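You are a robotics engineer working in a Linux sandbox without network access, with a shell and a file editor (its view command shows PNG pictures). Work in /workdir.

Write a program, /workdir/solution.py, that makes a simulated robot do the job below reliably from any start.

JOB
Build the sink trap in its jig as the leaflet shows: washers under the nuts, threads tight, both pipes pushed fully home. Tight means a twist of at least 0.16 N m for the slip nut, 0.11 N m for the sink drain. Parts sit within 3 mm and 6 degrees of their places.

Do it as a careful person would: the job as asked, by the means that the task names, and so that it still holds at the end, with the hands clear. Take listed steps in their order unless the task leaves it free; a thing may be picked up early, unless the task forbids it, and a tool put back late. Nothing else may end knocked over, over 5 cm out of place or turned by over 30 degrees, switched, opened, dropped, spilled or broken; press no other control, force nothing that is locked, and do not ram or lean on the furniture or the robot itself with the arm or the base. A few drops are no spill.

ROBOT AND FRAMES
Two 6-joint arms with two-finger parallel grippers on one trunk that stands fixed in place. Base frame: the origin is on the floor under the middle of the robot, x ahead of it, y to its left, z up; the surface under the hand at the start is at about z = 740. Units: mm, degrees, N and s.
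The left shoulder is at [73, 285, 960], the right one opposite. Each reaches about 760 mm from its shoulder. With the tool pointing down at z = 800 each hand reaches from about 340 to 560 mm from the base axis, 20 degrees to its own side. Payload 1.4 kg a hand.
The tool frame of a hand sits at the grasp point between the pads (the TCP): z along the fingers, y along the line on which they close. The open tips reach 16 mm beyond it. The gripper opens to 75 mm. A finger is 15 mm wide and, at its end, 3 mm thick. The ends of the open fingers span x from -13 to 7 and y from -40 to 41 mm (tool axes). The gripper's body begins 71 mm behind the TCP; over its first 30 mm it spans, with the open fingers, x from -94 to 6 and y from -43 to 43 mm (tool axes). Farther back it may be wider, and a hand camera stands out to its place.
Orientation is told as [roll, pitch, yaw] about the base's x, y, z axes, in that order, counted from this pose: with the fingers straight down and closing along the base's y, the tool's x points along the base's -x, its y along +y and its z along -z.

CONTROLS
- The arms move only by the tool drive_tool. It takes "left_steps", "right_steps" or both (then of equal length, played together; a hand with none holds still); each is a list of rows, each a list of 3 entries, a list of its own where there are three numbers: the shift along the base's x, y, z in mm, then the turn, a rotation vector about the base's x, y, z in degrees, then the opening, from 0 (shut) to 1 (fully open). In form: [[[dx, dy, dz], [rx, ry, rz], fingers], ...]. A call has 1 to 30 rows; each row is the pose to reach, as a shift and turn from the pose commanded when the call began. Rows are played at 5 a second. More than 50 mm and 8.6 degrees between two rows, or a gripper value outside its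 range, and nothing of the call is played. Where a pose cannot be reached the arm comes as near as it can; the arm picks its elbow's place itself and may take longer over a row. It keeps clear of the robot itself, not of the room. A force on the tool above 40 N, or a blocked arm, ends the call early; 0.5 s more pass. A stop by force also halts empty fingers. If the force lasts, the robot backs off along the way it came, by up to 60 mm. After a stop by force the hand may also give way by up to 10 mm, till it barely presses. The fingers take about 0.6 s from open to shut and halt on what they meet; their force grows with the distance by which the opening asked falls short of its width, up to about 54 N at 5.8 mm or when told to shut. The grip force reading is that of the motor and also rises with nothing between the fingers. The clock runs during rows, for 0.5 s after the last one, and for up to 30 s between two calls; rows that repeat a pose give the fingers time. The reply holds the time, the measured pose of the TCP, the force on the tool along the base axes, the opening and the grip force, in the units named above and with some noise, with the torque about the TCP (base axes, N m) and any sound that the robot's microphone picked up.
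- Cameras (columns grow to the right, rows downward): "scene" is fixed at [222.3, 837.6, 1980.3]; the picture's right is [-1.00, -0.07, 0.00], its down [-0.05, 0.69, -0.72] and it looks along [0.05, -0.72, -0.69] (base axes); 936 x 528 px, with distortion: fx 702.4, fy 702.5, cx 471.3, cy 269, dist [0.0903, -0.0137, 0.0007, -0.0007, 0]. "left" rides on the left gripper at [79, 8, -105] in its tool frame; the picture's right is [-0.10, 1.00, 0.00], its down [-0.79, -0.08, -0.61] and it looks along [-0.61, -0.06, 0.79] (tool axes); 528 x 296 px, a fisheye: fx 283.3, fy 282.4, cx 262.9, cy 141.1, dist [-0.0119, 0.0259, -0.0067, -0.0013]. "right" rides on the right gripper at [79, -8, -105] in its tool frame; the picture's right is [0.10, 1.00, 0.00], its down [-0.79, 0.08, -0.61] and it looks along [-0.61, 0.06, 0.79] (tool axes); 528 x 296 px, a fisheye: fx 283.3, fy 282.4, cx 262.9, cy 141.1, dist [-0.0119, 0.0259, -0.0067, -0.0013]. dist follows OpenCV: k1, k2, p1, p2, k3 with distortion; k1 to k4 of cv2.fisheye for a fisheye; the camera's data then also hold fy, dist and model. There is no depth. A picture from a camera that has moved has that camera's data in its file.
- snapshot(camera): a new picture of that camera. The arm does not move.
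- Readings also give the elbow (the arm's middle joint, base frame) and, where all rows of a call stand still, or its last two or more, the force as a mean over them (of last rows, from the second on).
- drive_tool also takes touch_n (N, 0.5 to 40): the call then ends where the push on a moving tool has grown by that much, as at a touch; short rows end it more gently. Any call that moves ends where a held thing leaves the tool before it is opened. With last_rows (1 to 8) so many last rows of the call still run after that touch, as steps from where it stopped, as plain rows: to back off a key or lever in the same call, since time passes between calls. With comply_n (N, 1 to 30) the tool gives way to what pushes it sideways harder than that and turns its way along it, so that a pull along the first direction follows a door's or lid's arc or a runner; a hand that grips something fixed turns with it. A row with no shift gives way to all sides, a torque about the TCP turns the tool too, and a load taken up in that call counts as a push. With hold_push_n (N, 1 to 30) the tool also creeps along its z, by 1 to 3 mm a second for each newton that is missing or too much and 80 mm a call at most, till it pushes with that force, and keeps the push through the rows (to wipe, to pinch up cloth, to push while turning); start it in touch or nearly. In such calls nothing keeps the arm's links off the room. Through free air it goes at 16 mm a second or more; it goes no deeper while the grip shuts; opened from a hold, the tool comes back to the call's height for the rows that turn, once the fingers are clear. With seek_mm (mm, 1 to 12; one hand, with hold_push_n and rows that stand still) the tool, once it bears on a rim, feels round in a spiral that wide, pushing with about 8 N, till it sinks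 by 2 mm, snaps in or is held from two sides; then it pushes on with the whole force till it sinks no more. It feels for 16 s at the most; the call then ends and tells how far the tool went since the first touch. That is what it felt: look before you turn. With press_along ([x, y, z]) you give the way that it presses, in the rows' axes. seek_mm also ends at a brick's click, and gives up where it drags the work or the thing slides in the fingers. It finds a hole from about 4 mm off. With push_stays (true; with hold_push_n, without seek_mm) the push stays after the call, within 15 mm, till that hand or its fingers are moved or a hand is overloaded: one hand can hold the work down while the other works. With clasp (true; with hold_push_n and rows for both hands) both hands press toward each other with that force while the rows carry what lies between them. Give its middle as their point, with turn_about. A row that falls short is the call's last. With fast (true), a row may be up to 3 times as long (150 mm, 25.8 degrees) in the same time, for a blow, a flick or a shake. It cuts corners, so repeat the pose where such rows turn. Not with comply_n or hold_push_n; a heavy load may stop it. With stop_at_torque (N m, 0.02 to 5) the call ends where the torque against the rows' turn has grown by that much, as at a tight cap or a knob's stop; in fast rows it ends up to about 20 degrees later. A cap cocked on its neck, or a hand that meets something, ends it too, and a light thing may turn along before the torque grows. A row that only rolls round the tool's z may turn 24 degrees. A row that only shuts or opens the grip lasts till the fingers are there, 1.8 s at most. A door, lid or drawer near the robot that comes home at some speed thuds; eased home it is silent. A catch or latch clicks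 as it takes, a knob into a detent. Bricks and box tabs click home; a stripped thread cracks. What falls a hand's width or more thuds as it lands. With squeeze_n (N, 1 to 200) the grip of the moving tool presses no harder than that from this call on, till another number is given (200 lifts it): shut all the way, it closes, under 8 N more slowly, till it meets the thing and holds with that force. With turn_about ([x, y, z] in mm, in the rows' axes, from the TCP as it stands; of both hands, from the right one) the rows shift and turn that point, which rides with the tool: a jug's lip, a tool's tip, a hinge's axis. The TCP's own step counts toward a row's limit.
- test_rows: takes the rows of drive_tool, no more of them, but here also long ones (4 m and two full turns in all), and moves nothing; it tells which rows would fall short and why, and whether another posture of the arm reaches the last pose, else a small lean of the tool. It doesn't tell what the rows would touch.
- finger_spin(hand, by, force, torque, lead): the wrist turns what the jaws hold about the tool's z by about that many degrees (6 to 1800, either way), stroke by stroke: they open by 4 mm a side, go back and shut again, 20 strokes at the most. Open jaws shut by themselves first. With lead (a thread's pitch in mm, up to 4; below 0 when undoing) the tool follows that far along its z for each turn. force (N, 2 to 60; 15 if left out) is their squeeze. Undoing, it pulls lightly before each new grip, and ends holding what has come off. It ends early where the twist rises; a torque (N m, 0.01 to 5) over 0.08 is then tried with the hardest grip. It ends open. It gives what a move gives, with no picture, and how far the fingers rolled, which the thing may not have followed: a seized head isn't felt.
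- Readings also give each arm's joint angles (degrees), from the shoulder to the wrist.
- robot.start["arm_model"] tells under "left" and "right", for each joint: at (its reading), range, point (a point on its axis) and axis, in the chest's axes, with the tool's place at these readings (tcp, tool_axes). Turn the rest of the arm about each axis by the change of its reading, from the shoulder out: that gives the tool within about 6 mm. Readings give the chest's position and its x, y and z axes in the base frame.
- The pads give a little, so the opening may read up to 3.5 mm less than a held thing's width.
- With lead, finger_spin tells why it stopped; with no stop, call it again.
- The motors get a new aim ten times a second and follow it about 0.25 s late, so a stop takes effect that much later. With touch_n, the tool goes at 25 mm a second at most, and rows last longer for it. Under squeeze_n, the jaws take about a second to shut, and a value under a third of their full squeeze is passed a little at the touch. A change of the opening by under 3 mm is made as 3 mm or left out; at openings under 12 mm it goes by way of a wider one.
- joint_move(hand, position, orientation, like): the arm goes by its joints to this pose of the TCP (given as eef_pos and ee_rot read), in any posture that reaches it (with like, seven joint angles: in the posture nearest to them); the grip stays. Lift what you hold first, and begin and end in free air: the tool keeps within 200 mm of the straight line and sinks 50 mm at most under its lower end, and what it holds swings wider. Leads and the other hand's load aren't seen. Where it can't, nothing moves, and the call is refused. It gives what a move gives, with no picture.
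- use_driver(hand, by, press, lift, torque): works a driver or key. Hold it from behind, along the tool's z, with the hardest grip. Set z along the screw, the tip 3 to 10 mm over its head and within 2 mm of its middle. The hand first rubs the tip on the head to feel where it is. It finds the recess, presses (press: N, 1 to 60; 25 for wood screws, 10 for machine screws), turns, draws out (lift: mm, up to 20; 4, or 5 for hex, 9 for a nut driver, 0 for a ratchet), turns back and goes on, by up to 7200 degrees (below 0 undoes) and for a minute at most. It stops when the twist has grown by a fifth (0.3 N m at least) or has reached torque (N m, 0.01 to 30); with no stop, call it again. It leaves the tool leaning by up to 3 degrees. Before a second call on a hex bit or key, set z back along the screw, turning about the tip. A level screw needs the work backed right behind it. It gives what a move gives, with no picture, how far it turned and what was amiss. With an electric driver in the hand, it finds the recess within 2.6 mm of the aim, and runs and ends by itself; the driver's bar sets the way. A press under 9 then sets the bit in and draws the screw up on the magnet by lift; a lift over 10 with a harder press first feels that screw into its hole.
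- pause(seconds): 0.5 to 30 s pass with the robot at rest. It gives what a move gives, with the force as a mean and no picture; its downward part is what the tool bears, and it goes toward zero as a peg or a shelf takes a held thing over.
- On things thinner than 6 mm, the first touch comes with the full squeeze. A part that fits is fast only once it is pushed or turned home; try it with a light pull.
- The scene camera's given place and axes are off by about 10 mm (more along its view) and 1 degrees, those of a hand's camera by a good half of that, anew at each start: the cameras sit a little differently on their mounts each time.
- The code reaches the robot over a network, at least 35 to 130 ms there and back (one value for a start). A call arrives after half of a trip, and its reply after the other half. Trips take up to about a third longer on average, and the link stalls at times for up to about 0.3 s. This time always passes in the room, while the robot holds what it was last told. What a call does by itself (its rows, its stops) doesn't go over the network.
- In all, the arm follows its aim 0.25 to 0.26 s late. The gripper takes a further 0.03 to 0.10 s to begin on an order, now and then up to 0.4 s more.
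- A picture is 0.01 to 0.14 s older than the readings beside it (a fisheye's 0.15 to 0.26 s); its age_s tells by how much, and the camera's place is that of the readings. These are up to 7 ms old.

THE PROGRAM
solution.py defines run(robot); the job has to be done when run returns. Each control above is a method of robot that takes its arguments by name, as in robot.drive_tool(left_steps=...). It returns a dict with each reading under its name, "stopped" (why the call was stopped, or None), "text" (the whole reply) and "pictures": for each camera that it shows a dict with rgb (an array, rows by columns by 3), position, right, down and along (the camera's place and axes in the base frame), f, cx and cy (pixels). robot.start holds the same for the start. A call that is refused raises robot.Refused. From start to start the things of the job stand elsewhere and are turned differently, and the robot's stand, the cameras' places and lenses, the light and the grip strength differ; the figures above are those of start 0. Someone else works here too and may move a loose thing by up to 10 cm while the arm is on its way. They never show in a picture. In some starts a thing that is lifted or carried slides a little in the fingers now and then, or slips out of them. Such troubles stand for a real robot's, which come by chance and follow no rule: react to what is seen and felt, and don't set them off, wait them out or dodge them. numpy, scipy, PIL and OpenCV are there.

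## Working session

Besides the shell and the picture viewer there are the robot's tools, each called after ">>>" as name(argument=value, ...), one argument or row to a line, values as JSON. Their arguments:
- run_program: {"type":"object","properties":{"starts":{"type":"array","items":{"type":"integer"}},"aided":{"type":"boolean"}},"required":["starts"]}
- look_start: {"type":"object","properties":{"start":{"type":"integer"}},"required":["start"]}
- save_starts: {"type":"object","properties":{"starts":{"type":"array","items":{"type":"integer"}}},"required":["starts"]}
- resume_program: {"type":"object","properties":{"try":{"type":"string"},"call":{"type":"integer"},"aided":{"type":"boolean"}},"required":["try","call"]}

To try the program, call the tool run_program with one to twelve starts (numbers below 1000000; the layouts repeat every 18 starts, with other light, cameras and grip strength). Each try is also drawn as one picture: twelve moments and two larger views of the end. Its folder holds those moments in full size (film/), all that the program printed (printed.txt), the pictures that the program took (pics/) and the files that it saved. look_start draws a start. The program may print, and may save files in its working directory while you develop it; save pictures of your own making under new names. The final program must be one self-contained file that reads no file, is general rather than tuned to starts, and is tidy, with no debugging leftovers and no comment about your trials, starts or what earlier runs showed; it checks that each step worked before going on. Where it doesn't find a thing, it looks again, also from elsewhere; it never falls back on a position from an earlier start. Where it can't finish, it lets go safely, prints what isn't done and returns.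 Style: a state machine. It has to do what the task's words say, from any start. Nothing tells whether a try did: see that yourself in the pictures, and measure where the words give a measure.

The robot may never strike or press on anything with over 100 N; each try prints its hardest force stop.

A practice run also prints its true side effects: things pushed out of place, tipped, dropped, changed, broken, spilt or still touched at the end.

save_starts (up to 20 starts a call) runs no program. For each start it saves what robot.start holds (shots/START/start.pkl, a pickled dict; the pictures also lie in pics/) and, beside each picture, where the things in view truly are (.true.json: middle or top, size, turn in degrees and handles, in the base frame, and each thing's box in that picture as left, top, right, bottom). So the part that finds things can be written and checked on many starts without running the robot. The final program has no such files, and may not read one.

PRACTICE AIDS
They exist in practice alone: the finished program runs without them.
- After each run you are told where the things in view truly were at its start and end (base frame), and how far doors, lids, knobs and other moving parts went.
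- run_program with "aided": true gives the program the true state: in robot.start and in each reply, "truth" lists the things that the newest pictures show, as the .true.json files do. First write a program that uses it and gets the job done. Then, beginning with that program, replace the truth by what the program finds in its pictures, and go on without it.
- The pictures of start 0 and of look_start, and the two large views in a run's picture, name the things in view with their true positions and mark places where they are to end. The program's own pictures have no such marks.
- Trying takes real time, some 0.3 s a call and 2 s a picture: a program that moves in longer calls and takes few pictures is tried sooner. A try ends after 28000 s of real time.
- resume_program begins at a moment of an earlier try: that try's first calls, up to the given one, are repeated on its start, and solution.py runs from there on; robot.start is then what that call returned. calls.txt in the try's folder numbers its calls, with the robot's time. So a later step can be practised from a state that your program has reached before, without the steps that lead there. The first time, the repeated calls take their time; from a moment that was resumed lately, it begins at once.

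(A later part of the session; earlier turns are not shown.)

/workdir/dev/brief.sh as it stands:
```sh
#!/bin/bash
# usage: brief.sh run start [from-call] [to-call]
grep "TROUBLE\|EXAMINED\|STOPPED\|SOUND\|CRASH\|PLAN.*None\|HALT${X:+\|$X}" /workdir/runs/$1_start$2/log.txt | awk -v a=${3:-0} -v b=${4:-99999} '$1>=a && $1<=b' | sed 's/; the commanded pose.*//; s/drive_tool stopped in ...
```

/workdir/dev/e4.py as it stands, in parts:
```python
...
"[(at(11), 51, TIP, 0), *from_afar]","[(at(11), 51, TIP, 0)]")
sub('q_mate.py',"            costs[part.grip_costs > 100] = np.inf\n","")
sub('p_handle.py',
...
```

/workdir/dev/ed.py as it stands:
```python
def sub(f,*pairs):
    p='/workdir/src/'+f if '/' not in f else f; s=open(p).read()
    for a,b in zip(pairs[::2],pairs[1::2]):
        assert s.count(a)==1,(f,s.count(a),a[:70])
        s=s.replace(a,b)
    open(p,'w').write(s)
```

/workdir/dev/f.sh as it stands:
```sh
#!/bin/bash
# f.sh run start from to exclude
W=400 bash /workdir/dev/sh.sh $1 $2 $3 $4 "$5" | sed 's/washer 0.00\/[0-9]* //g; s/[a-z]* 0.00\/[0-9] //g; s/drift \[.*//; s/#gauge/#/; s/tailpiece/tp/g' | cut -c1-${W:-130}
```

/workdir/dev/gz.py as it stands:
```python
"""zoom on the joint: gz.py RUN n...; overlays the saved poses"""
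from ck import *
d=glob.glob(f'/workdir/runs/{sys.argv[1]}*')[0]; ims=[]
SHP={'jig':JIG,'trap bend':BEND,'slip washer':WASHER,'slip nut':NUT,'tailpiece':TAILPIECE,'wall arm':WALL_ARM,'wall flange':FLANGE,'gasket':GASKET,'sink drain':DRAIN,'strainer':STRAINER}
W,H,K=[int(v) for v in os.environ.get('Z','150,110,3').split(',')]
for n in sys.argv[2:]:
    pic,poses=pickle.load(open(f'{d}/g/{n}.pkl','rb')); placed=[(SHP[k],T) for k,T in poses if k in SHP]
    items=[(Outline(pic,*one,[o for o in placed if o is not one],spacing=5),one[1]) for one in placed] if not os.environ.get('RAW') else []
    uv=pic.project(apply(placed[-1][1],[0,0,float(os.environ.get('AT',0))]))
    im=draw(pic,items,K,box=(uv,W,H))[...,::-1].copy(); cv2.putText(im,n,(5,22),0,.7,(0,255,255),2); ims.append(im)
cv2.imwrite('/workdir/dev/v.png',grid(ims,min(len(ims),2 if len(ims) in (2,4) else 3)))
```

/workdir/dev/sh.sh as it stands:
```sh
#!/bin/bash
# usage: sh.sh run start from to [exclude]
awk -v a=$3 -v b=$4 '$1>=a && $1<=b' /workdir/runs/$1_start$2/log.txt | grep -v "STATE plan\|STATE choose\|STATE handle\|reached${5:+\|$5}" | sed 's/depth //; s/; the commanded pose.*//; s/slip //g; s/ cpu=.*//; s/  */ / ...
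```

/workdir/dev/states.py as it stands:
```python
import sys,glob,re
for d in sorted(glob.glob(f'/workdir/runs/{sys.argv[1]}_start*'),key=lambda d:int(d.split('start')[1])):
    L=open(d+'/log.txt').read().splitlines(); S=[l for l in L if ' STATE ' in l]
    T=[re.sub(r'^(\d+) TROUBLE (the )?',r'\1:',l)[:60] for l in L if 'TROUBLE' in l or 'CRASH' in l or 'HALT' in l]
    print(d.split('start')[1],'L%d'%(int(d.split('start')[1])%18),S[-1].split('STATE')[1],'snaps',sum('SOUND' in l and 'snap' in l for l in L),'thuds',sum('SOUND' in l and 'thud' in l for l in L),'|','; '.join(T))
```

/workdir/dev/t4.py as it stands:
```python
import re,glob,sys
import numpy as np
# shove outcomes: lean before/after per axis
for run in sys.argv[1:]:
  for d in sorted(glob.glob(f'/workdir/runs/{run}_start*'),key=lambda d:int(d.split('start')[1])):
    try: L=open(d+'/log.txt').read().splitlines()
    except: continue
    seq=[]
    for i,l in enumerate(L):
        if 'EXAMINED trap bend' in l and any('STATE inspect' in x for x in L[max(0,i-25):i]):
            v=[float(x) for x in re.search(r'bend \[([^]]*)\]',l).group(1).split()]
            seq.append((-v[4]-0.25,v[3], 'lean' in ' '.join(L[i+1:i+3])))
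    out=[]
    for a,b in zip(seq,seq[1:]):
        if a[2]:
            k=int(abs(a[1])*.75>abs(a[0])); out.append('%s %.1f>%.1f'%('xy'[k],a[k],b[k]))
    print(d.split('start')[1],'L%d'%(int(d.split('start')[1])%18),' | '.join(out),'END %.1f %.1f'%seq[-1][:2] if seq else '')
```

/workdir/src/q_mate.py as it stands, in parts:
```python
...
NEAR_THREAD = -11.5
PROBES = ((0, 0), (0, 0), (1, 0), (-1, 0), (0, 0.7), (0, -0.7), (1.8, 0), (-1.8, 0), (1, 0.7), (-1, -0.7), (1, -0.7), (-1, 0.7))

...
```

```bash
cd /workdir/dev; grep "STOCK\|PLAN" ../runs/072_start135/log.txt | awk '$1>=530 && $1<=953' | cut -c1-200; grep "#gauge" ../runs/072_start135/log.txt | awk '$1>=565 && $1<=773' | sed 's/ drift.*//; s/#gauge//' | cut -c1-110 | awk 'NR%2==0' | head -30;  ./f.sh 072 113 545 680 '#\|path\|advance' | cut -c1-100 | head -50
```

```text
565 PLAN slip nut pick l z16 t37 j3=90 o22 | put l z16 t37 j3=145 o22 | pick r z16 t30 j3=87 o22 | place r z16 t29 j3=93 o22
582 PLAN slip nut put l z16 t39 j3=147 o22 | pick r z16 t30 j3=87 o22 | place r z16 t29 j3=93 o22
589 PLAN slip nut pick r z16 t30 j3=87 o22 | place r z16 t29 j3=93 o22
607 PLAN slip nut place r z15 t31 j3=95 o22
720 PLAN slip nut pick l z15 t44 j3=56 o22 | put l z15 t45 j3=152 o22 | pick r z16 t22 j3=74 o22 | place r z16 t22 j3=90 o22
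744 PLAN slip nut put l z15 t46 j3=111 o22 | pick r z16 t22 j3=133 o22 | place r z16 t22 j3=90 o22
752 PLAN slip nut pick r z16 t22 j3=133 o22 | place r z16 t22 j3=90 o22
769 PLAN slip nut place r z15 t23 j3=91 o22
777 PLAN slip nut put r z16 t22 j3=109 o22
896 STOCK board:490,-464,747/0 washe:647,-171,744/0 nut:276,59,750/0 tailp:298,-45,756/90 arm:479,-684,755/90 flang:475,258,748/0 gaske:446,-523,766/0 drain:443,123,759/0 strai:427,-295,756/0
896 PLAN slip washer pick r z15 t44 j3=59 o22 | place r z15 t44 j3=118 o22
913 PLAN slip washer place r z15 t45 j3=120 o22
953 PLAN slip nut pick r z16 t22 j3=109 o22 | place r z16 t22 j3=89 o22
572  l nut 0.90/213
577  l nut 0.91/231
585  l nut 0.91/199
601  r nut 0.88/236
607  r nut 0.91/198
615  r jig 0.93/27 bend 0.87/161 washer 0.65/49 washer 0.90/108 nut 0.86/198
629  r jig 0.95/59 bend 0.91/145 washer 0.37/35 washer 0.86/152 nut 0.85/195
637  r jig 0.91/55 bend 0.94/171 washer 0.33/40 washer 0.00/154 nut 0.83/193
651  r jig 0.81/110 bend 0.97/88 washer 0.26/47 washer 0.00/0 nut 0.79/237
667  r jig 0.85/110 bend 0.99/87 washer 0.20/55 washer 0.00/0 nut 0.78/236
683  r jig 0.87/110 bend 0.98/88 washer 0.14/66 washer 0.00/0 nut 0.82/234
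700  r jig 0.91/115 bend 0.97/89 washer 0.68/56 washer 0.00/0 nut 0.84/240
714  r jig 0.87/118 bend 1.00/90 washer 0.89/53 washer 0.00/0 nut 0.85/216
728  l nut 0.95/203
733  l nut 0.86/207
748  l nut 0.90/179
763  r nut 0.81/261
769  r nut 0.94/227
545 PLAN washer place r z15 t49 j3=86 o22
545 STATE bring washer t=887
549 look -16.1 side 1.2 tilt 0.2 F [-4. -2. 1.] roll -2.5
549 STATE drop_in washer t=895
555 look -11.0 side 1.2 tilt 0.7 F [-1. 0. 0.] roll -2.5
564 look -5.0 side 0.6 tilt 1.0 F [ 0. -0. 0.] roll -2.5
568 look -2.9 side 0.2 tilt 0.4 F [-1. -0. 0.] roll -2.7
571 look -3.0 side 2.2 tilt 0.3 F [-1. 0. 0.] roll -2.7
573 look -4.9 side 0.3 tilt 0.4 F [ 0. 0. -0.] roll -2.6
577 look -3.1 side 0.2 tilt 0.4 F [-2. -1. 0.] roll -2.6
580 look -3.1 side 0.8 tilt 0.5 F [-2. -1. -1.] roll -2.5
585 look -6.3 side 0.4 tilt 0.5 F [-2. -1. -0.] roll -2.5
589 look -3.2 side 0.6 tilt 0.4 F [-2. -2. 1.] roll -2.4
592 look -3.2 side 0.8 tilt 1.0 F [-3. -3. -1.] roll -2.3
595 look -4.2 side 1.6 tilt 0.6 F [-0. -1. -0.] roll -2.5
600 look -6.6 side 0.8 tilt 0.3 F [-0. 0. -0.] roll -2.5
606 look -6.3 side 0.4 tilt 0.6 F [-1. 0. -0.] roll -2.4
611 look -3.4 side 1.3 tilt 0.7 F [-2. -1. 2.] roll -2.1
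615 look -6.1 side 1.0 tilt 1.0 F [-1. -2. 0.] roll -2.1
622 look -5.3 side 0.9 tilt 0.5 F [-2. -1. -1.] roll -2.0
625 look -5.5 side 0.3 tilt 0.5 F [ 0. -0. 1.] roll -2.1
629 look -3.9 side 0.6 tilt 2.6 F [-2. -1. -0.] roll -2.0
632 look -3.9 side 1.2 tilt 2.5 F [-2. -2. -1.] roll -2.0
638 look -4.9 side 1.8 tilt 1.7 F [-0. -0. -1.] roll -2.3
647 look -7.7 side 0.9 tilt 2.0 F [ 1. 1. -0.] roll -2.3
656 look -5.8 side 0.4 tilt 1.7 F [ 0. 0. -1.] roll -2.3
661 look -3.2 side 0.2 tilt 1.6 F [-2. -1. -0.] roll -2.0
664 look -3.2 side 0.1 tilt 1.6 F [-2. -1. 1.] roll -1.9
670 look -4.9 side 0.2 tilt 2.1 F [-2. -0. -1.] roll -1.9
674 look -3.2 side 1.3 tilt 2.4 F [0. 0. 0.] roll -1.9
676 look -4.8 side 1.7 tilt 0.1 F [-3. -2. -1.] roll -2.2
```

```bash
cd /workdir/runs; for r in 064 065 066 067 068 069 070 072; do echo "$r: $(ls -d ${r}_* 2>/dev/null | wc -l) runs"; for d in ${r}_*; do [ -f $d/log.txt ] && grep -H "STOCK" $d/log.txt | tail -n +2 | grep -o "^[0-9_a-z]*\|washe:[0-9,-]*,7[45][0-9]/[0-9]*" | tr '\n' ' ' | grep washe | sed 's/\( [0-9]*_start[0-9]*\)//g'; done; done; grep -h "Trouble" 071_*/printed.txt | sort | uniq -c | sort -rn; cd ../dev;  ./f.sh 072 135 626 640 'path' | cut -c1-140; grep -n "^WASHER\|^NUT\|^GASKET" -A2 ../src/g_models.py
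```

```text
064: 0 runs
065: 12 runs
066: 12 runs
067: 12 runs
068: 12 runs
069: 2 runs
070: 12 runs
070_start95 washe:399,56,744/0 
072: 12 runs
072_start135 washe:647,-171,744/0 
      9 Trouble: the sink drain is not where it should be.
      3 Trouble: the fingers did not close on the sink drain.
      2 Trouble: the wall arm does not go home.
      2 Trouble: the right arm was stopped on its way.
      2 Trouble: the left arm was stopped on its way.
      1 Trouble: the wall flange sticks on its way in.
      1 Trouble: the wall flange is not where it should be.
      1 Trouble: the strainer is not where it should be.
      1 Trouble: the hand was stopped while turning the slip nut.
      1 Trouble: the hand was stopped while turning the sink drain.
      1 Trouble: the hand was stopped while lifting the gasket.
      1 Trouble: the gasket is not where it should be.
      1 Trouble: the gasket did not sit right.
      1 Trouble: the fingers did not close on the gasket.
626 advance 0 -14.0 side 0.7 tilt 2.0 F [-1. 0. 0.] roll -0.9
627 advance 0 -11.9 side 1.0 tilt 2.0 F [-1. -0. 0.] roll -0.9
628 advance 0 -8.8 side 0.4 tilt 2.5 F [-0. -1. -1.] roll -0.9
629 # r jig 0.95/59 bend 0.91/145 washer 0.37/35 washer 0.86/152 nut 0.85/195 
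629 look -8.9 side 0.2 tilt 3.5 F [-0. -1. -1.] roll -0.2
629 rock 5
631 # r jig 0.93/55 bend 0.93/172 washer 0.51/39 nut 0.84/194 
631 look -6.5 side 0.5 tilt 0.2 F [-1. 0. 3.] roll -1.7
632 advance 0 -6.0 side 0.7 tilt 0.3 F [ 0. -0. 2.] roll -1.7
633 advance 0 -5.9 side 0.9 tilt 0.3 F [-2. -0. 0.] roll -1.7
634 advance 0 -5.9 side 0.7 tilt 0.2 F [-0. 1. 1.] roll -1.7
635 advance 4 -6.3 side 0.2 tilt 0.1 F [-2. 1. 4.] roll -1.7
636 advance 4 -6.3 side 0.3 tilt 0.1 F [-2. 0. 3.] roll -1.7
637 # r jig 0.91/55 bend 0.94/171 washer 0.33/40 nut 0.83/193 
637 look -6.5 side 0.6 tilt 0.2 F [-2. 0. 3.] roll -2.0
638 STATE tighten nut t=1250
638 grasp 52.4 right 27.95 51 120
53:NUT = turned_shape([(22, 0), (25.5, 0), (25.5, 18), (24.5, 20), (16.85, 20), (16.85, 16.6), (22, 16.6)], [0, 1, 3, 4, 5])
54-DRAIN = turned_shape([(16.5, 0), (20, 0), (20, 37), (29, 37), (29, 39), (18, 39), (16.5, 36.5)], [0, 1, 3, 4, 5])
55-FLANGE = turned_shape([(17.6, 0), (29, 0), (29, 8.8), (25.5, 13), (21.5, 16), (17.6, 16)], [0, 1, 2, 5])
56:WASHER = turned_shape([(16.5, 0), (18.1, 0), (19, 9.8), (16.5, 9.8)], [0, 1, 2, 3], BLUE)
57:GASKET = turned_shape([(10.6, 0), (13, 0), (13, 7.3), (16, 7.3), (16, 9.8), (10.6, 9.8)], [0, 1, 3, 4, 5], RED)
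58-STRAINER = turned_shape([(0, 0), (16.5, 0), (16.5, 12), (21, 12), (21, 13.5), (3, 13.5), (3, 21), (6.3, 21), (6.3, 31.5),
59-                         (4.3, 33.5), (0, 33.5)], [1, 4, 7, 9])
```

```bash
cd /workdir/dev; grep "look \|PLAN\|closed\|TROUBLE" ../runs/072_start113/log.txt | awk '$1>=525 && $1<=1072' | awk '/look/{ if ($4>-4) printf "%s:%s/%s/%s ",$1,$4,$6,$8; next} {print}' | cut -c1-900; Z=150,100,3 python gz.py 072_start113 568 589 664 1060
```

```text
543   closed 36.7 38 5.8
545 PLAN slip washer place r z15 t49 j3=86 o22
568:-2.9/0.2/0.4 571:-3.0/2.2/0.3 577:-3.1/0.2/0.4 580:-3.1/0.8/0.5 589:-3.2/0.6/0.4 592:-3.2/0.8/1.0 611:-3.4/1.3/0.7 629:-3.9/0.6/2.6 632:-3.9/1.2/2.5 661:-3.2/0.2/1.6 664:-3.2/0.1/1.6 674:-3.2/1.3/2.4 687:-3.3/1.3/0.3 724:-3.3/1.0/0.2 740:-3.2/0.4/0.3 743:-3.3/0.7/0.2 767:-3.2/0.9/0.4 767 TROUBLE the slip washer does not go in
771 PLAN slip washer place r z14 t50 j3=75 o22
800:-3.3/1.5/1.1 822:-3.3/2.3/1.3 833:-3.2/2.6/0.3 847:-3.1/0.8/0.1 867:-3.2/1.3/0.2 874:-3.2/0.8/0.3 877:-3.3/1.9/0.7 887:-3.3/0.5/1.2 890:-3.3/0.1/1.2 913:-3.2/0.9/1.2 941:-3.2/0.3/1.9 944:-3.3/0.5/2.0 966:-3.8/0.9/1.6 981:-3.4/0.9/2.0 997:-3.4/0.8/0.4 1000:-3.4/1.7/0.6 1000 TROUBLE the slip washer does not go in
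1004 PLAN slip washer put r z13 t48 j3=137 o22
1013 PLAN slip washer pick r z15 t45 j3=134 o22 | place r z15 t45 j3=80 o22
1027   closed 36.7 38 5.7
1029 PLAN slip washer place r z16 t47 j3=83 o22
1055:-1.0/0.4/1.2 1059:-0.4/0.5/0.5 1072 PLAN slip nut pick l z15 t44 j3=116 o22 | place l z15 t42 j3=80 o22Traceback (most recent call last):
  File "/workdir/dev/gz.py", line 7, in <module>
    pic,poses=pickle.load(open(f'{d}/g/{n}.pkl','rb')); placed=[(SHP[k],T) for k,T in poses if k in SHP]
                          ~~~~^^^^^^^^^^^^^^^^^^^^^^^
FileNotFoundError: [Errno 2] No such file or directory: '/workdir/runs/072_start113/g/1060.pkl'
```

```bash
cd /workdir/dev; Z=170,120,3 python gz.py 072_start113 568 664 890 1055; for n in 568 664 890 1055; do grep "^$n #gauge" ../runs/072_start113/log.txt | cut -c1-250; done
```

```text
568 #gauge r jig 0.93/274 bend 0.93/297 washer 1.00/36 washer 0.78/114 drift [ 0.1  0.  -0.  -0.   0.1 -0. ] washer [ 0.6  0.  -0.8  0.  -0.2  0. ] bend [ 0.2 -0.1 -0.1 -0.2 -0.1 -0. ]
664 #gauge r jig 0.93/265 bend 0.94/301 washer 0.96/27 washer 0.79/126 drift [ 0.1  0.  -0.  -0.   0.  -0. ] washer [ 0.4  0.  -0.6  0.   0.1 -0. ] bend [ 0.2  0.  -0.   0.   0.   0. ]
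890 #gauge r jig 0.93/180 bend 0.88/362 washer 0.98/42 washer 0.87/115 drift [ 0. -0. -0.  0.  0. -0.] washer [ 0.2 -0.1 -0.3 -0.1 -0.1 -0.1] bend [-0.1 -0.  -0.   0.   0.1  0.1]
1055 #gauge r jig 0.90/287 bend 0.93/286 washer 0.68/73 washer 0.97/95 drift [ 0.2 -0.  -0.   0.  -0.  -0. ] washer [ 0.   0.1 -0.2 -0.2 -0.7  0.2] bend [ 0.1 -0.   0.  -0.2 -0.   0. ]
```

View /workdir/dev/v.png

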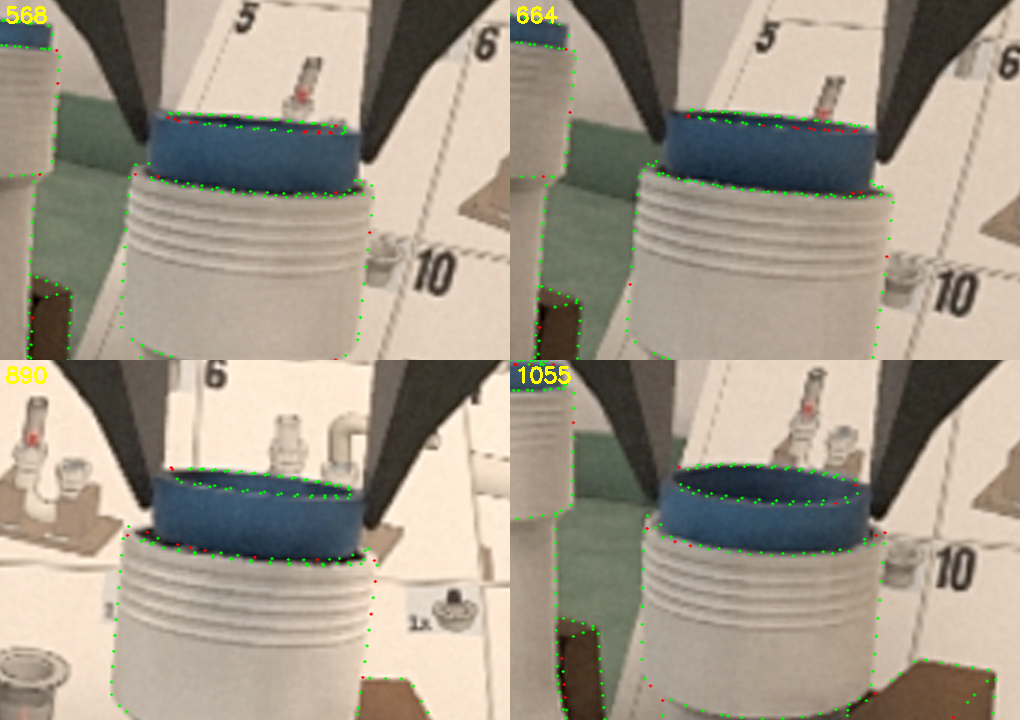

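```bash
cd /workdir/dev; python - <<'E'
from ed import sub
sub('q_mate.py',"""PROBES = ((0, 0), (0, 0), (1, 0), (-1, 0), (0, 0.7), (0, -0.7), (1.8, 0), (-1.8, 0), (1, 0.7), (-1, -0.7), (1, -0.7), (-1, 0.7))""",
"""PROBES = ((0, 0), (0, 0), (1, 0), (-1, 0), (0, 0.7), (0, -0.7), (1.9, 0), (-1.9, 0), (2.9, 0), (-2.9, 0), (4, 0), (-4, 0),
          (1, 0.7), (-1, -0.7), (1, -0.7), (-1, 0.7))  # mm along and across the line of sight""")
E
cat dev_solution.py; cmp dev_solution.py ../solution.py; timeout 560 python t_mock.py 15 9 2>&1 | tail -5; cp -r ../src ../bak/src_073
```

```text
import sys; sys.path.insert(0,'/workdir/dev')
from ck import *
def run(robot): drive(robot,until=lambda j,s:R[0].last.get('time',0)>4600)
The strainer is in place.
The trap is built.
9 sim 1148 cpu 75 608
[2.75 1.5 ] -> [-0.1  1.5]
[-0.45  1.5 ] -> [-0.45 -0.25]
```

>>> run_program(
  starts=[164,167,170,171,172,173,174,175,176,177,178,179],
  aided=true,
)

```text
start 164: the program ran to its end; ended at 3450 s after 1889 calls; force stops 0; side effects: none; picture: runs/073_start164/film.png
truly, at the start (base frame, mm): trap bend middle [585.0, 273.0, 760.0], turned -93.0 degrees; slip washer middle [383.0, -86.0, 767.0], turned -103.0 degrees; slip washer middle [367.0, -154.0, 767.0], turned -103.0 degrees; wall flange middle [596.0, 476.0, 748.0], turned -172.0 degrees; tailpiece gasket middle [351.0, -222.0, 767.0], turned -103.0 degrees; drain strainer middle [622.0, 54.0, 757.0], turned 138.0 degrees; slip nut middle [485.0, 388.0, 750.0], turned -85.0 degrees; slip nut middle [417.0, 575.0, 750.0], turned -92.0 degrees; chrome tailpiece middle [421.0, -256.0, 770.0], turned 168.0 degrees; wall arm middle [493.0, -395.0, 756.0], turned -5.0 degrees; sink drain middle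 [724.0, 393.0, 759.0], turned 127.0 degrees; peg board middle [400.0, -167.0, 757.0], turned -103.0 degrees
truly, at the end (base frame, mm): trap bend middle [510.0, 75.0, 817.0], turned -90.0 degrees; wall flange middle [509.0, -87.0, 907.0], turned 180.0 degrees; drain strainer middle [509.0, 114.0, 971.0], turned 140.0 degrees; slip nut middle [510.0, 34.0, 861.0], turned 90.0 degrees; slip nut middle [510.0, 114.0, 882.0], turned 31.0 degrees; chrome tailpiece middle [510.0, 114.0, 897.0], turned -132.0 degrees; wall arm middle [509.0, -35.0, 879.0], turned -90.0 degrees; sink drain middle [509.0, 113.0, 947.0], turned 83.0 degrees; peg board middle [400.0, -167.0, 757.0], turned -103.0 degrees
Trouble: the strainer is not where it should be.
The trap bend is in place.
The slip washer is in place.
The slip washer is in place.
The slip nut is in place.
The slip nut is in place.
The tailpiece is in place.
Trouble: the left hand ran into something.
The wall arm is in place.
Trouble: the left arm was stopped on its way.
Trouble: the wall arm is not to be seen.
Trouble: the wall flange was held awkwardly.
Trouble: the wall flange sticks on its way in.
The wall flange is in place.
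The gasket is in place.
The sink drain is in place.
The strainer is in place.
The wall flange is in place.
The trap is built.

start 167: the program ran to its end; ended at 2758 s after 1635 calls; force stops 0; side effects: none; picture: runs/073_start167/film.png
truly, at the start (base frame, mm): trap bend middle [640.0, 215.0, 760.0], turned -91.0 degrees; slip washer middle [440.0, -155.0, 767.0], turned -93.0 degrees; slip washer middle [436.0, -225.0, 767.0], turned -93.0 degrees; wall flange middle [714.0, 398.0, 748.0], turned 102.0 degrees; tailpiece gasket middle [432.0, -295.0, 767.0], turned -93.0 degrees; drain strainer middle [512.0, 24.0, 769.0], turned -24.0 degrees; slip nut middle [503.0, 489.0, 750.0], turned -14.0 degrees; slip nut middle [513.0, 372.0, 750.0], turned 176.0 degrees; chrome tailpiece middle [539.0, -493.0, 756.0], turned 175.0 degrees; wall arm middle [584.0, -411.0, 756.0], turned 0.0 degrees; sink drain middle [391.0, 289.0, 759.0], turned 141.0 degrees; peg board middle [471.0, -232.0, 757.0], turned -93.0 degrees
truly, at the end (base frame, mm): trap bend middle [560.0, 25.0, 817.0], turned -90.0 degrees; wall flange middle [561.0, -135.0, 908.0], turned 0.0 degrees; drain strainer middle [562.0, 65.0, 971.0], turned -20.0 degrees; slip nut middle [561.0, 64.0, 881.0], turned 137.0 degrees; slip nut middle [561.0, -16.0, 861.0], turned -6.0 degrees; chrome tailpiece middle [561.0, 64.0, 897.0], turned -127.0 degrees; wall arm middle [561.0, -85.0, 879.0], turned -90.0 degrees; sink drain middle [562.0, 64.0, 947.0], turned 115.0 degrees; peg board middle [470.0, -232.0, 757.0], turned -93.0 degrees
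The trap bend is in place.
The slip washer is in place.
The slip washer is in place.
The slip nut is in place.
The slip nut is in place.
The tailpiece is in place.
The wall arm is in place.
The wall flange is in place.
The gasket is in place.
The sink drain is in place.
The strainer is in place.
The wall flange is in place.
The trap is built.

start 170: the program ran to its end; ended at 2926 s after 1601 calls; force stops 0; side effects: none; picture: runs/073_start170/film.png
truly, at the start (base frame, mm): trap bend middle [551.0, 113.0, 760.0], turned -89.0 degrees; slip washer middle [383.0, -226.0, 767.0], turned -62.0 degrees; slip washer middle [416.0, -287.0, 767.0], turned -62.0 degrees; wall flange middle [676.0, 403.0, 748.0], turned 130.0 degrees; tailpiece gasket middle [449.0, -349.0, 767.0], turned -62.0 degrees; drain strainer middle [490.0, -220.0, 771.0], turned 7.0 degrees; slip nut middle [307.0, 158.0, 750.0], turned 122.0 degrees; slip nut middle [519.0, 295.0, 750.0], turned -47.0 degrees; chrome tailpiece middle [394.0, -447.0, 756.0], turned 101.0 degrees; wall arm middle [724.0, -448.0, 756.0], turned -30.0 degrees; sink drain middle [706.0, 239.0, 759.0], turned -55.0 degrees; peg board middle [449.0, -275.0, 757.0], turned -62.0 degrees
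truly, at the end (base frame, mm): trap bend middle [560.0, -75.0, 817.0], turned -90.0 degrees; wall flange middle [559.0, -237.0, 908.0], turned 179.0 degrees; drain strainer middle [562.0, -36.0, 971.0], turned 0.0 degrees; slip nut middle [561.0, -116.0, 861.0], turned -88.0 degrees; slip nut middle [561.0, -36.0, 881.0], turned 112.0 degrees; chrome tailpiece middle [561.0, -36.0, 897.0], turned -162.0 degrees; wall arm middle [560.0, -185.0, 879.0], turned -91.0 degrees; sink drain middle [562.0, -36.0, 947.0], turned -47.0 degrees; peg board middle [449.0, -275.0, 757.0], turned -62.0 degrees
The trap bend is in place.
The slip washer is in place.
The slip washer is in place.
The slip nut is in place.
The slip nut is in place.
The tailpiece is in place.
The wall arm is in place.
The wall flange is in place.
The gasket is in place.
Trouble: the sink drain is not to be seen between the fingers.
Trouble: the sink drain is not in the trap.
The sink drain is in place.
Trouble: the strainer did not sit right.
The strainer is in place.
The wall flange is in place.
The trap is built.

start 171: the program ran to its end; ended at 3030 s after 1560 calls; force stops 0; side effects: none; picture: runs/073_start171/film.png
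truly, at the start (base frame, mm): trap bend middle [459.0, -20.0, 760.0], turned -92.0 degrees; slip washer middle [468.0, -390.0, 767.0], turned -99.0 degrees; slip washer middle [457.0, -460.0, 767.0], turned -99.0 degrees; wall flange middle [482.0, 249.0, 748.0], turned 103.0 degrees; tailpiece gasket middle [446.0, -529.0, 767.0], turned -99.0 degrees; drain strainer middle [427.0, -301.0, 757.0], turned 78.0 degrees; slip nut middle [663.0, 40.0, 750.0], turned 142.0 degrees; slip nut middle [582.0, 127.0, 750.0], turned 66.0 degrees; chrome tailpiece middle [452.0, -199.0, 768.0], turned -3.0 degrees; wall arm middle [477.0, -684.0, 756.0], turned -15.0 degrees; sink drain middle [750.0, 72.0, 759.0], turned -91.0 degrees; peg board middle [491.0, -470.0, 757.0], turned -99.0 degrees
truly, at the end (base frame, mm): trap bend middle [510.0, -225.0, 817.0], turned -90.0 degrees; wall flange middle [510.0, -384.0, 911.0], turned -111.0 degrees; drain strainer middle [511.0, -182.0, 970.0], turned 38.0 degrees; slip nut middle [511.0, -183.0, 880.0], turned -91.0 degrees; slip nut middle [511.0, -264.0, 862.0], turned -164.0 degrees; chrome tailpiece middle [511.0, -183.0, 896.0], turned -151.0 degrees; wall arm middle [510.0, -333.0, 882.0], turned -90.0 degrees; sink drain middle [511.0, -182.0, 946.0], turned -137.0 degrees; peg board middle [491.0, -470.0, 757.0], turned -99.0 degrees
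The trap bend is in place.
The slip washer is in place.
The slip washer is in place.
The slip nut is in place.
The slip nut is in place.
The tailpiece is in place.
The wall arm is in place.
The wall flange is in place.
The gasket is in place.
The sink drain is in place.
Trouble: the strainer is not where it should be.
The strainer is in place.
The wall flange is in place.
The trap is built.

start 172: the program ran to its end; ended at 2845 s after 1643 calls; force stops 0; side effects: none; picture: runs/073_start172/film.png
truly, at the start (base frame, mm): trap bend middle [386.0, -90.0, 760.0], turned -87.0 degrees; slip washer middle [482.0, -412.0, 767.0], turned -88.0 degrees; slip washer middle [485.0, -482.0, 767.0], turned -88.0 degrees; wall flange middle [413.0, 211.0, 748.0], turned -86.0 degrees; tailpiece gasket middle [489.0, -552.0, 767.0], turned -88.0 degrees; drain strainer middle [396.0, -471.0, 757.0], turned 126.0 degrees; slip nut middle [513.0, 128.0, 750.0], turned -29.0 degrees; slip nut middle [588.0, 303.0, 750.0], turned 65.0 degrees; chrome tailpiece middle [655.0, -520.0, 756.0], turned 147.0 degrees; wall arm middle [464.0, -682.0, 756.0], turned -17.0 degrees; sink drain middle [673.0, -35.0, 759.0], turned -33.0 degrees; peg board middle [521.0, -485.0, 757.0], turned -88.0 degrees
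truly, at the end (base frame, mm): trap bend middle [510.0, -225.0, 817.0], turned -90.0 degrees; wall flange middle [510.0, -386.0, 908.0], turned 179.0 degrees; drain strainer middle [512.0, -185.0, 970.0], turned 171.0 degrees; slip nut middle [511.0, -265.0, 861.0], turned 115.0 degrees; slip nut middle [511.0, -185.0, 881.0], turned 167.0 degrees; chrome tailpiece middle [511.0, -185.0, 896.0], turned -92.0 degrees; wall arm middle [510.0, -335.0, 880.0], turned -91.0 degrees; sink drain middle [511.0, -185.0, 947.0], turned -71.0 degrees; peg board middle [521.0, -485.0, 757.0], turned -88.0 degrees
The trap bend is in place.
The slip washer is in place.
The slip washer is in place.
The slip nut is in place.
The slip nut is in place.
The tailpiece is in place.
Trouble: the right arm was stopped on its way.
The wall arm is in place.
The wall flange is in place.
The gasket is in place.
Trouble: the hand was stopped while turning the sink drain.
The sink drain is in place.
The strainer is in place.
The wall flange is in place.
The trap is built.

start 173: the program ran to its end; ended at 3261 s after 1833 calls; force stops 0; side effects: none; picture: runs/073_start173/film.png
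truly, at the start (base frame, mm): trap bend middle [531.0, 85.0, 760.0], turned -101.0 degrees; slip washer middle [371.0, -303.0, 767.0], turned -91.0 degrees; slip washer middle [369.0, -373.0, 767.0], turned -91.0 degrees; wall flange middle [409.0, 251.0, 748.0], turned -153.0 degrees; tailpiece gasket middle [368.0, -443.0, 767.0], turned -91.0 degrees; drain strainer middle [448.0, -424.0, 771.0], turned -55.0 degrees; slip nut middle [347.0, 16.0, 750.0], turned -165.0 degrees; slip nut middle [710.0, 82.0, 750.0], turned 173.0 degrees; chrome tailpiece middle [482.0, -127.0, 768.0], turned -39.0 degrees; wall arm middle [504.0, -594.0, 756.0], turned 13.0 degrees; sink drain middle [541.0, 382.0, 759.0], turned 150.0 degrees; peg board middle [404.0, -379.0, 757.0], turned -91.0 degrees
truly, at the end (base frame, mm): trap bend middle [510.0, -125.0, 817.0], turned -90.0 degrees; wall flange middle [508.0, -283.0, 910.0], turned 180.0 degrees; drain strainer middle [507.0, -83.0, 970.0], turned -18.0 degrees; slip nut middle [509.0, -164.0, 862.0], turned 2.0 degrees; slip nut middle [509.0, -84.0, 881.0], turned -25.0 degrees; chrome tailpiece middle [508.0, -84.0, 896.0], turned -76.0 degrees; wall arm middle [509.0, -233.0, 881.0], turned -90.0 degrees; sink drain middle [508.0, -83.0, 946.0], turned 106.0 degrees; peg board middle [404.0, -379.0, 757.0], turned -91.0 degrees
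Trouble: the fingers did not get round the tailpiece.
The trap bend is in place.
The slip washer is in place.
The slip washer is in place.
The slip nut is in place.
The slip nut is in place.
Trouble: the hand was stopped while reaching for the tailpiece.
The tailpiece is in place.
The wall arm is in place.
The wall flange is in place.
The gasket is in place.
The sink drain is in place.
The strainer is in place.
The trap is built.

start 174: the program ran to its end; ended at 1925 s after 1165 calls; force stops 0; side effects: none; picture: runs/073_start174/film.png
truly, at the start (base frame, mm): trap bend middle [533.0, 163.0, 760.0], turned -89.0 degrees; slip washer middle [523.0, -192.0, 767.0], turned -88.0 degrees; slip washer middle [525.0, -262.0, 767.0], turned -88.0 degrees; wall flange middle [265.0, 220.0, 748.0], turned 40.0 degrees; tailpiece gasket middle [527.0, -332.0, 767.0], turned -88.0 degrees; drain strainer middle [630.0, -85.0, 757.0], turned 71.0 degrees; slip nut middle [326.0, -27.0, 750.0], turned -128.0 degrees; slip nut middle [654.0, 60.0, 750.0], turned -70.0 degrees; chrome tailpiece middle [395.0, -293.0, 756.0], turned 111.0 degrees; wall arm middle [460.0, -487.0, 756.0], turned -32.0 degrees; sink drain middle [507.0, 378.0, 759.0], turned -81.0 degrees
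truly, at the end (base frame, mm): trap bend middle [510.0, -25.0, 817.0], turned -90.0 degrees; slip washer middle [512.0, -68.0, 862.0], turned -100.0 degrees; wall flange middle [265.0, 220.0, 748.0], turned 40.0 degrees; tailpiece gasket middle [527.0, -332.0, 767.0], turned -88.0 degrees; drain strainer middle [630.0, -85.0, 757.0], turned 71.0 degrees; slip nut middle [512.0, -68.0, 864.0], turned 53.0 degrees; slip nut middle [512.0, 10.0, 884.0], turned 95.0 degrees; chrome tailpiece middle [513.0, 9.0, 899.0], turned -70.0 degrees; wall arm middle [274.0, 502.0, 756.0], turned -125.0 degrees; sink drain middle [507.0, 378.0, 759.0], turned -81.0 degrees; peg board middle [560.0, -266.0, 757.0], turned -88.0 degrees
The trap bend is in place.
The slip washer is in place.
The slip washer is in place.
The slip nut is in place.
The slip nut is in place.
Trouble: the trap bend is not to be seen.
The tailpiece is in place.
Trouble: the wall arm sticks on its way in.
Trouble: the wall arm sticks on its way in.
Trouble: the trap bend is not to be seen.
Trouble: the trap bend is not to be seen.
Trouble: the wall arm sticks on its way in.
Trouble: the wall arm sticks on its way in.
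Trouble: the wall arm sticks on its way in.
Trouble: the wall arm sticks on its way in.
Trouble: the trap bend is not to be seen.
Gave up: the trap bend is not to be seen.
Not done: wall arm, wall flange, gasket, sink drain, strainer.

start 175: the program ran to its end; ended at 2456 s after 1349 calls; force stops 0; side effects: none; picture: runs/073_start175/film.png
truly, at the start (base frame, mm): trap bend middle [512.0, 82.0, 760.0], turned -93.0 degrees; slip washer middle [454.0, -304.0, 767.0], turned -90.0 degrees; slip washer middle [454.0, -374.0, 767.0], turned -90.0 degrees; wall flange middle [512.0, 356.0, 748.0], turned 155.0 degrees; tailpiece gasket middle [454.0, -444.0, 767.0], turned -90.0 degrees; drain strainer middle [482.0, -647.0, 757.0], turned -77.0 degrees; slip nut middle [268.0, -73.0, 750.0], turned 115.0 degrees; slip nut middle [430.0, 218.0, 750.0], turned 165.0 degrees; chrome tailpiece middle [397.0, -526.0, 756.0], turned -65.0 degrees; wall arm middle [536.0, -561.0, 756.0], turned 0.0 degrees; sink drain middle [640.0, 29.0, 759.0], turned -119.0 degrees; peg board middle [489.0, -379.0, 757.0], turned -90.0 degrees
truly, at the end (base frame, mm): trap bend middle [510.0, -125.0, 817.0], turned -90.0 degrees; wall flange middle [511.0, -284.0, 909.0], turned -180.0 degrees; drain strainer middle [511.0, -85.0, 970.0], turned -17.0 degrees; slip nut middle [510.0, -165.0, 861.0], turned -112.0 degrees; slip nut middle [511.0, -85.0, 881.0], turned -28.0 degrees; chrome tailpiece middle [511.0, -85.0, 896.0], turned -127.0 degrees; wall arm middle [510.0, -235.0, 880.0], turned -90.0 degrees; sink drain middle [511.0, -85.0, 947.0], turned -137.0 degrees; peg board middle [489.0, -379.0, 757.0], turned -90.0 degrees
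The trap bend is in place.
The slip washer is in place.
Trouble: the right arm was stopped on its way.
Trouble: the slip washer was not found.
The slip washer is in place.
Trouble: the slip nut is not where it should be.
The slip nut is in place.
The slip nut is in place.
The tailpiece is in place.
The wall arm is in place.
The wall flange is in place.
The gasket is in place.
The sink drain is in place.
The strainer is in place.
The trap is built.

start 176: the program ran to its end; ended at 2297 s after 1287 calls; force stops 0; side effects: none; picture: runs/073_start176/film.png
truly, at the start (base frame, mm): trap bend middle [524.0, 191.0, 760.0], turned -77.0 degrees; slip washer middle [448.0, -196.0, 767.0], turned -98.0 degrees; slip washer middle [439.0, -265.0, 767.0], turned -98.0 degrees; wall flange middle [277.0, 61.0, 748.0], turned -48.0 degrees; tailpiece gasket middle [430.0, -334.0, 767.0], turned -98.0 degrees; drain strainer middle [636.0, -65.0, 757.0], turned 166.0 degrees; slip nut middle [636.0, 324.0, 750.0], turned -164.0 degrees; slip nut middle [626.0, 36.0, 750.0], turned -67.0 degrees; chrome tailpiece middle [377.0, -181.0, 756.0], turned 47.0 degrees; wall arm middle [477.0, -491.0, 756.0], turned 2.0 degrees; sink drain middle [518.0, 468.0, 759.0], turned 119.0 degrees; peg board middle [473.0, -275.0, 757.0], turned -98.0 degrees
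truly, at the end (base frame, mm): trap bend middle [510.0, -25.0, 817.0], turned -90.0 degrees; wall flange middle [510.0, -187.0, 908.0], turned 2.0 degrees; drain strainer middle [508.0, 14.0, 971.0], turned 143.0 degrees; slip nut middle [509.0, -66.0, 861.0], turned 8.0 degrees; slip nut middle [509.0, 14.0, 881.0], turned 114.0 degrees; chrome tailpiece middle [509.0, 14.0, 897.0], turned -154.0 degrees; wall arm middle [510.0, -135.0, 879.0], turned -89.0 degrees; sink drain middle [508.0, 14.0, 947.0], turned 55.0 degrees; peg board middle [473.0, -275.0, 757.0], turned -98.0 degrees
The trap bend is in place.
The slip washer is in place.
The slip washer is in place.
The slip nut is in place.
The slip nut is in place.
The tailpiece is in place.
The wall arm is in place.
The wall flange is in place.
The gasket is in place.
The sink drain is in place.
The strainer is in place.
The wall flange is in place.
The trap is built.

start 177: the program ran to its end; ended at 2959 s after 1652 calls; force stops 0; side effects: none; picture: runs/073_start177/film.png
truly, at the start (base frame, mm): trap bend middle [545.0, 175.0, 760.0], turned -67.0 degrees; slip washer middle [402.0, -175.0, 767.0], turned -105.0 degrees; slip washer middle [384.0, -242.0, 767.0], turned -105.0 degrees; wall flange middle [564.0, 393.0, 748.0], turned -105.0 degrees; tailpiece gasket middle [366.0, -310.0, 767.0], turned -105.0 degrees; drain strainer middle [600.0, -94.0, 757.0], turned 84.0 degrees; slip nut middle [407.0, 310.0, 750.0], turned 63.0 degrees; slip nut middle [615.0, -26.0, 750.0], turned 13.0 degrees; chrome tailpiece middle [431.0, -49.0, 764.0], turned 177.0 degrees; wall arm middle [457.0, -468.0, 756.0], turned 9.0 degrees; sink drain middle [312.0, 318.0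, 759.0], turned -100.0 degrees; peg board middle [416.0, -256.0, 757.0], turned -105.0 degrees
truly, at the end (base frame, mm): trap bend middle [510.0, -25.0, 817.0], turned -90.0 degrees; wall flange middle [509.0, -185.0, 910.0], turned -2.0 degrees; tailpiece gasket middle [510.0, 16.0, 936.0], turned -95.0 degrees; drain strainer middle [511.0, 16.0, 970.0], turned 14.0 degrees; slip nut middle [511.0, 15.0, 881.0], turned -161.0 degrees; slip nut middle [511.0, -65.0, 862.0], turned 161.0 degrees; chrome tailpiece middle [511.0, 15.0, 896.0], turned -106.0 degrees; wall arm middle [510.0, -134.0, 881.0], turned -91.0 degrees; sink drain middle [511.0, 16.0, 947.0], turned -151.0 degrees; peg board middle [416.0, -256.0, 757.0], turned -105.0 degrees
The trap bend is in place.
The slip washer is in place.
The slip washer is in place.
The slip nut is in place.
The slip nut is in place.
The tailpiece is in place.
The wall arm is in place.
Trouble: the wall flange is not where it should be.
The wall flange is in place.
The gasket is in place.
Trouble: the fingers did not close on the sink drain.
The sink drain is in place.
Trouble: the strainer did not sit right.
The strainer is in place.
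The wall flange is in place.
The trap is built.

start 178: the program ran to its end; ended at 2958 s after 1650 calls; force stops 0; side effects: none; picture: runs/073_start178/film.png
truly, at the start (base frame, mm): trap bend middle [445.0, 215.0, 760.0], turned -73.0 degrees; slip washer middle [499.0, -158.0, 767.0], turned -81.0 degrees; slip washer middle [510.0, -227.0, 767.0], turned -81.0 degrees; wall flange middle [651.0, 384.0, 748.0], turned -117.0 degrees; tailpiece gasket middle [520.0, -296.0, 767.0], turned -81.0 degrees; drain strainer middle [604.0, 95.0, 757.0], turned -142.0 degrees; slip nut middle [367.0, 538.0, 750.0], turned -91.0 degrees; slip nut middle [559.0, 357.0, 750.0], turned -14.0 degrees; chrome tailpiece middle [558.0, -118.0, 770.0], turned -95.0 degrees; wall arm middle [434.0, -441.0, 756.0], turned 13.0 degrees; sink drain middle [468.0, 384.0, 759.0], turned -52.0 degrees; peg board middle [545.0, -227.0, 757.0], turned -81.0 degrees
truly, at the end (base frame, mm): trap bend middle [510.0, 25.0, 817.0], turned -90.0 degrees; wall flange middle [508.0, -134.0, 907.0], turned 179.0 degrees; drain strainer middle [510.0, 64.0, 971.0], turned -86.0 degrees; slip nut middle [511.0, -16.0, 861.0], turned 51.0 degrees; slip nut middle [511.0, 64.0, 881.0], turned 139.0 degrees; chrome tailpiece middle [511.0, 64.0, 897.0], turned 124.0 degrees; wall arm middle [509.0, -85.0, 879.0], turned -91.0 degrees; sink drain middle [511.0, 64.0, 947.0], turned -91.0 degrees; peg board middle [545.0, -227.0, 757.0], turned -81.0 degrees
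The trap bend is in place.
The slip washer is in place.
The slip washer is in place.
The slip nut is in place.
The slip nut is in place.
The tailpiece is in place.
Trouble: the wall arm does not go home.
The wall arm is in place.
The wall flange is in place.
The gasket is in place.
The sink drain is in place.
Trouble: the strainer did not sit right.
The strainer is in place.
The trap is built.

start 179: the program ran to its end; ended at 3626 s after 1830 calls; force stops 0; side effects: none; picture: runs/073_start179/film.png
truly, at the start (base frame, mm): trap bend middle [573.0, -357.0, 760.0], turned -98.0 degrees; slip washer middle [267.0, -548.0, 767.0], turned -138.0 degrees; slip washer middle [215.0, -594.0, 767.0], turned -138.0 degrees; wall flange middle [677.0, -135.0, 748.0], turned -152.0 degrees; tailpiece gasket middle [163.0, -641.0, 767.0], turned -138.0 degrees; drain strainer middle [98.0, -529.0, 757.0], turned 170.0 degrees; slip nut middle [711.0, -230.0, 750.0], turned 153.0 degrees; slip nut middle [669.0, 9.0, 750.0], turned 152.0 degrees; chrome tailpiece middle [394.0, -599.0, 756.0], turned -37.0 degrees; wall arm middle [165.0, -841.0, 756.0], turned -61.0 degrees; sink drain middle [474.0, -12.0, 759.0], turned -29.0 degrees; peg board middle [235.0, -624.0, 757.0], turned -138.0 degrees
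truly, at the end (base frame, mm): trap bend middle [378.0, -414.0, 817.0], turned -135.0 degrees; wall flange middle [264.0, -526.0, 908.0], turned -46.0 degrees; tailpiece gasket middle [407.0, -387.0, 936.0], turned -94.0 degrees; drain strainer middle [408.0, -387.0, 970.0], turned 171.0 degrees; slip nut middle [407.0, -386.0, 881.0], turned -45.0 degrees; slip nut middle [350.0, -443.0, 861.0], turned -152.0 degrees; chrome tailpiece middle [407.0, -386.0, 897.0], turned 106.0 degrees; wall arm middle [300.0, -491.0, 880.0], turned -136.0 degrees; sink drain middle [408.0, -387.0, 947.0], turned -104.0 degrees; peg board middle [235.0, -624.0, 757.0], turned -138.0 degrees; trap leaflet middle [528.0, -711.0, 873.0], turned -139.0 degrees
The trap bend is in place.
The slip washer is in place.
Trouble: the slip washer is not where it should be.
The slip washer is in place.
The slip nut is in place.
The slip nut is in place.
The tailpiece is in place.
Trouble: the wall arm is not where it should be.
The wall arm is in place.
The wall flange is in place.
Trouble: the gasket is not where it should be.
Trouble: the right arm was stopped on its way.
The gasket is in place.
Trouble: the hand was stopped while turning the sink drain.
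Trouble: the hand was stopped while turning the sink drain.
Trouble: the hand was stopped while turning the sink drain.
Trouble: the hand was stopped while turning the sink drain.
The sink drain is in place.
The strainer is in place.
The wall flange is in place.
The trap is built.
```

```bash
cd /workdir/dev; python states.py 073 | cut -c1-420; python t4.py 073; W=130 bash brief.sh 073 174
```

```text
164 L2  finish wall flange t=3439 cpu=466 snaps 2 thuds 0 | 128:strainer is not where it should be; 979:left hand ran into something; 986:left arm was stopped on its way; 1126:wall arm is not to be seen; 1137:wall flange was held awkwardly; 1279:wall flange sticks on its way in
167 L5  finish wall flange t=2750 cpu=364 snaps 2 thuds 0 | 
170 L8  finish wall flange t=2919 cpu=396 snaps 2 thuds 1 | 1073:sink drain is not to be seen between the fingers; 1087:sink drain is not in the trap; 1422:strainer did not sit right
171 L9  finish wall flange t=3023 cpu=417 snaps 2 thuds 0 | 1224:strainer is not where it should be
172 L10  finish wall flange t=2838 cpu=374 snaps 2 thuds 0 | 792:right arm was stopped on its way; 1393:hand was stopped while turning the sink drain
173 L11  finish wall flange t=3256 cpu=414 snaps 2 thuds 0 | 247:fingers did not get round the tailpiece; 977:hand was stopped while reaching for the tailpiece
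174 L12  finish wall arm t=1922 cpu=299 snaps 1 thuds 0 | 576:trap bend is not to be seen; 775:wall arm sticks on its way in; 818:wall arm sticks on its way in; 857:trap bend is not to be seen; 899:trap bend is not to be seen; 945:wall arm sticks on its way in; 1018:wall arm sticks on its way in; 1068:wall arm sticks on its way in; 1114:wall arm sticks on its way in; 1154:trap bend is not to be seen
175 L13  finish wall flange t=2449 cpu=302 snaps 2 thuds 0 | 266:right arm was stopped on its way; 339:slip washer was not found; 353:slip nut is not where it should be
176 L14  finish wall flange t=2290 cpu=334 snaps 2 thuds 0 | 
177 L15  finish wall flange t=2953 cpu=384 snaps 2 thuds 0 | 858:wall flange is not where it should be; 1281:fingers did not close on the sink drain; 1405:strainer did not sit right
178 L16  finish wall flange t=2951 cpu=423 snaps 2 thuds 0 | 983:wall arm does not go home; 1489:strainer did not sit right
179 L17  finish wall flange t=3618 cpu=455 snaps 2 thuds 0 | 275:slip washer is not where it should be; 806:wall arm is not where it should be; 1097:gasket is not where it should be; 1167:right arm was stopped on its way; 1425:hand was stopped while turning the sink drain; 1448:hand was stopped while turning the sink drain; 1503:hand was stopped while turning the sink drain; 1523:hand was stopped while turning the si
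164 L2 x 4.0>-0.1 | y 1.6>0.4 | y 1.0>0.5 END -0.5 0.5
167 L5 x 4.0>-0.1 | y 0.9>-0.4 END -0.6 -0.3
170 L8 x -4.0>0.2 | y 1.9>-0.4 | x -0.8>-0.7 END -0.7 -0.4
171 L9 x -4.5>-0.0 | y 1.3>1.2 | x -0.9>0.7 | y 1.5>-0.1 END 0.4 -0.1
172 L10 x 3.5>0.2 | y 1.7>-0.3 END -0.1 -0.2
173 L11 x -4.3>-0.2 | y 1.2>-0.0 | x -0.8>0.0 END 0.0 0.7
174 L12  
175 L13 x -3.9>0.2 | y 1.8>0.2 END 0.2 0.2
176 L14 x -1.4>-0.6 END -0.3 0.6
177 L15 x -4.3>0.7 | y 1.9>0.3 | x 0.7>0.3 | y 1.1>0.5 | y 1.2>0.3 END 0.0 0.3
178 L16 x 3.6>-0.6 | y 1.9>0.0 END -0.6 0.0
179 L17 x -4.5>-0.7 | y 1.5>0.0 | x -0.8>-0.5 | y 1.4>-0.6 | x -1.1>-0.5 END -0.5 -0.5
203 EX trap bend -1.0 0.9 1.1 bend 510 -25 817 y-90 t1
262 EX washer 1.8 0.5 0.7 washer 511 16 883 y-59 t1
320 EX washer 1.7 0.6 0.7 washer 508 -66 863 y-59 t2
470 EX nut 0.3 0.1 0.2 nut 509 19 878 y94 t4
550 EX nut -0.0 0.0 0.1 nut 509 -68 865 y57 t4
576 !! the trap bend is not to be seen
653 SOUND heard snap
682 EX tailpiece 1.3 0.2 0.6 tailpiece 511 20 894 y-70 t4
775 !! the wall arm sticks on its way in
818 !! the wall arm sticks on its way in
857 !! the trap bend is not to be seen
899 !! the trap bend is not to be seen
945 !! the wall arm sticks on its way in
1018 !! the wall arm sticks on its way in
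1068 !! the wall arm sticks on its way in
1114 !! the wall arm sticks on its way in
1154 !! the trap bend is not to be seen
```

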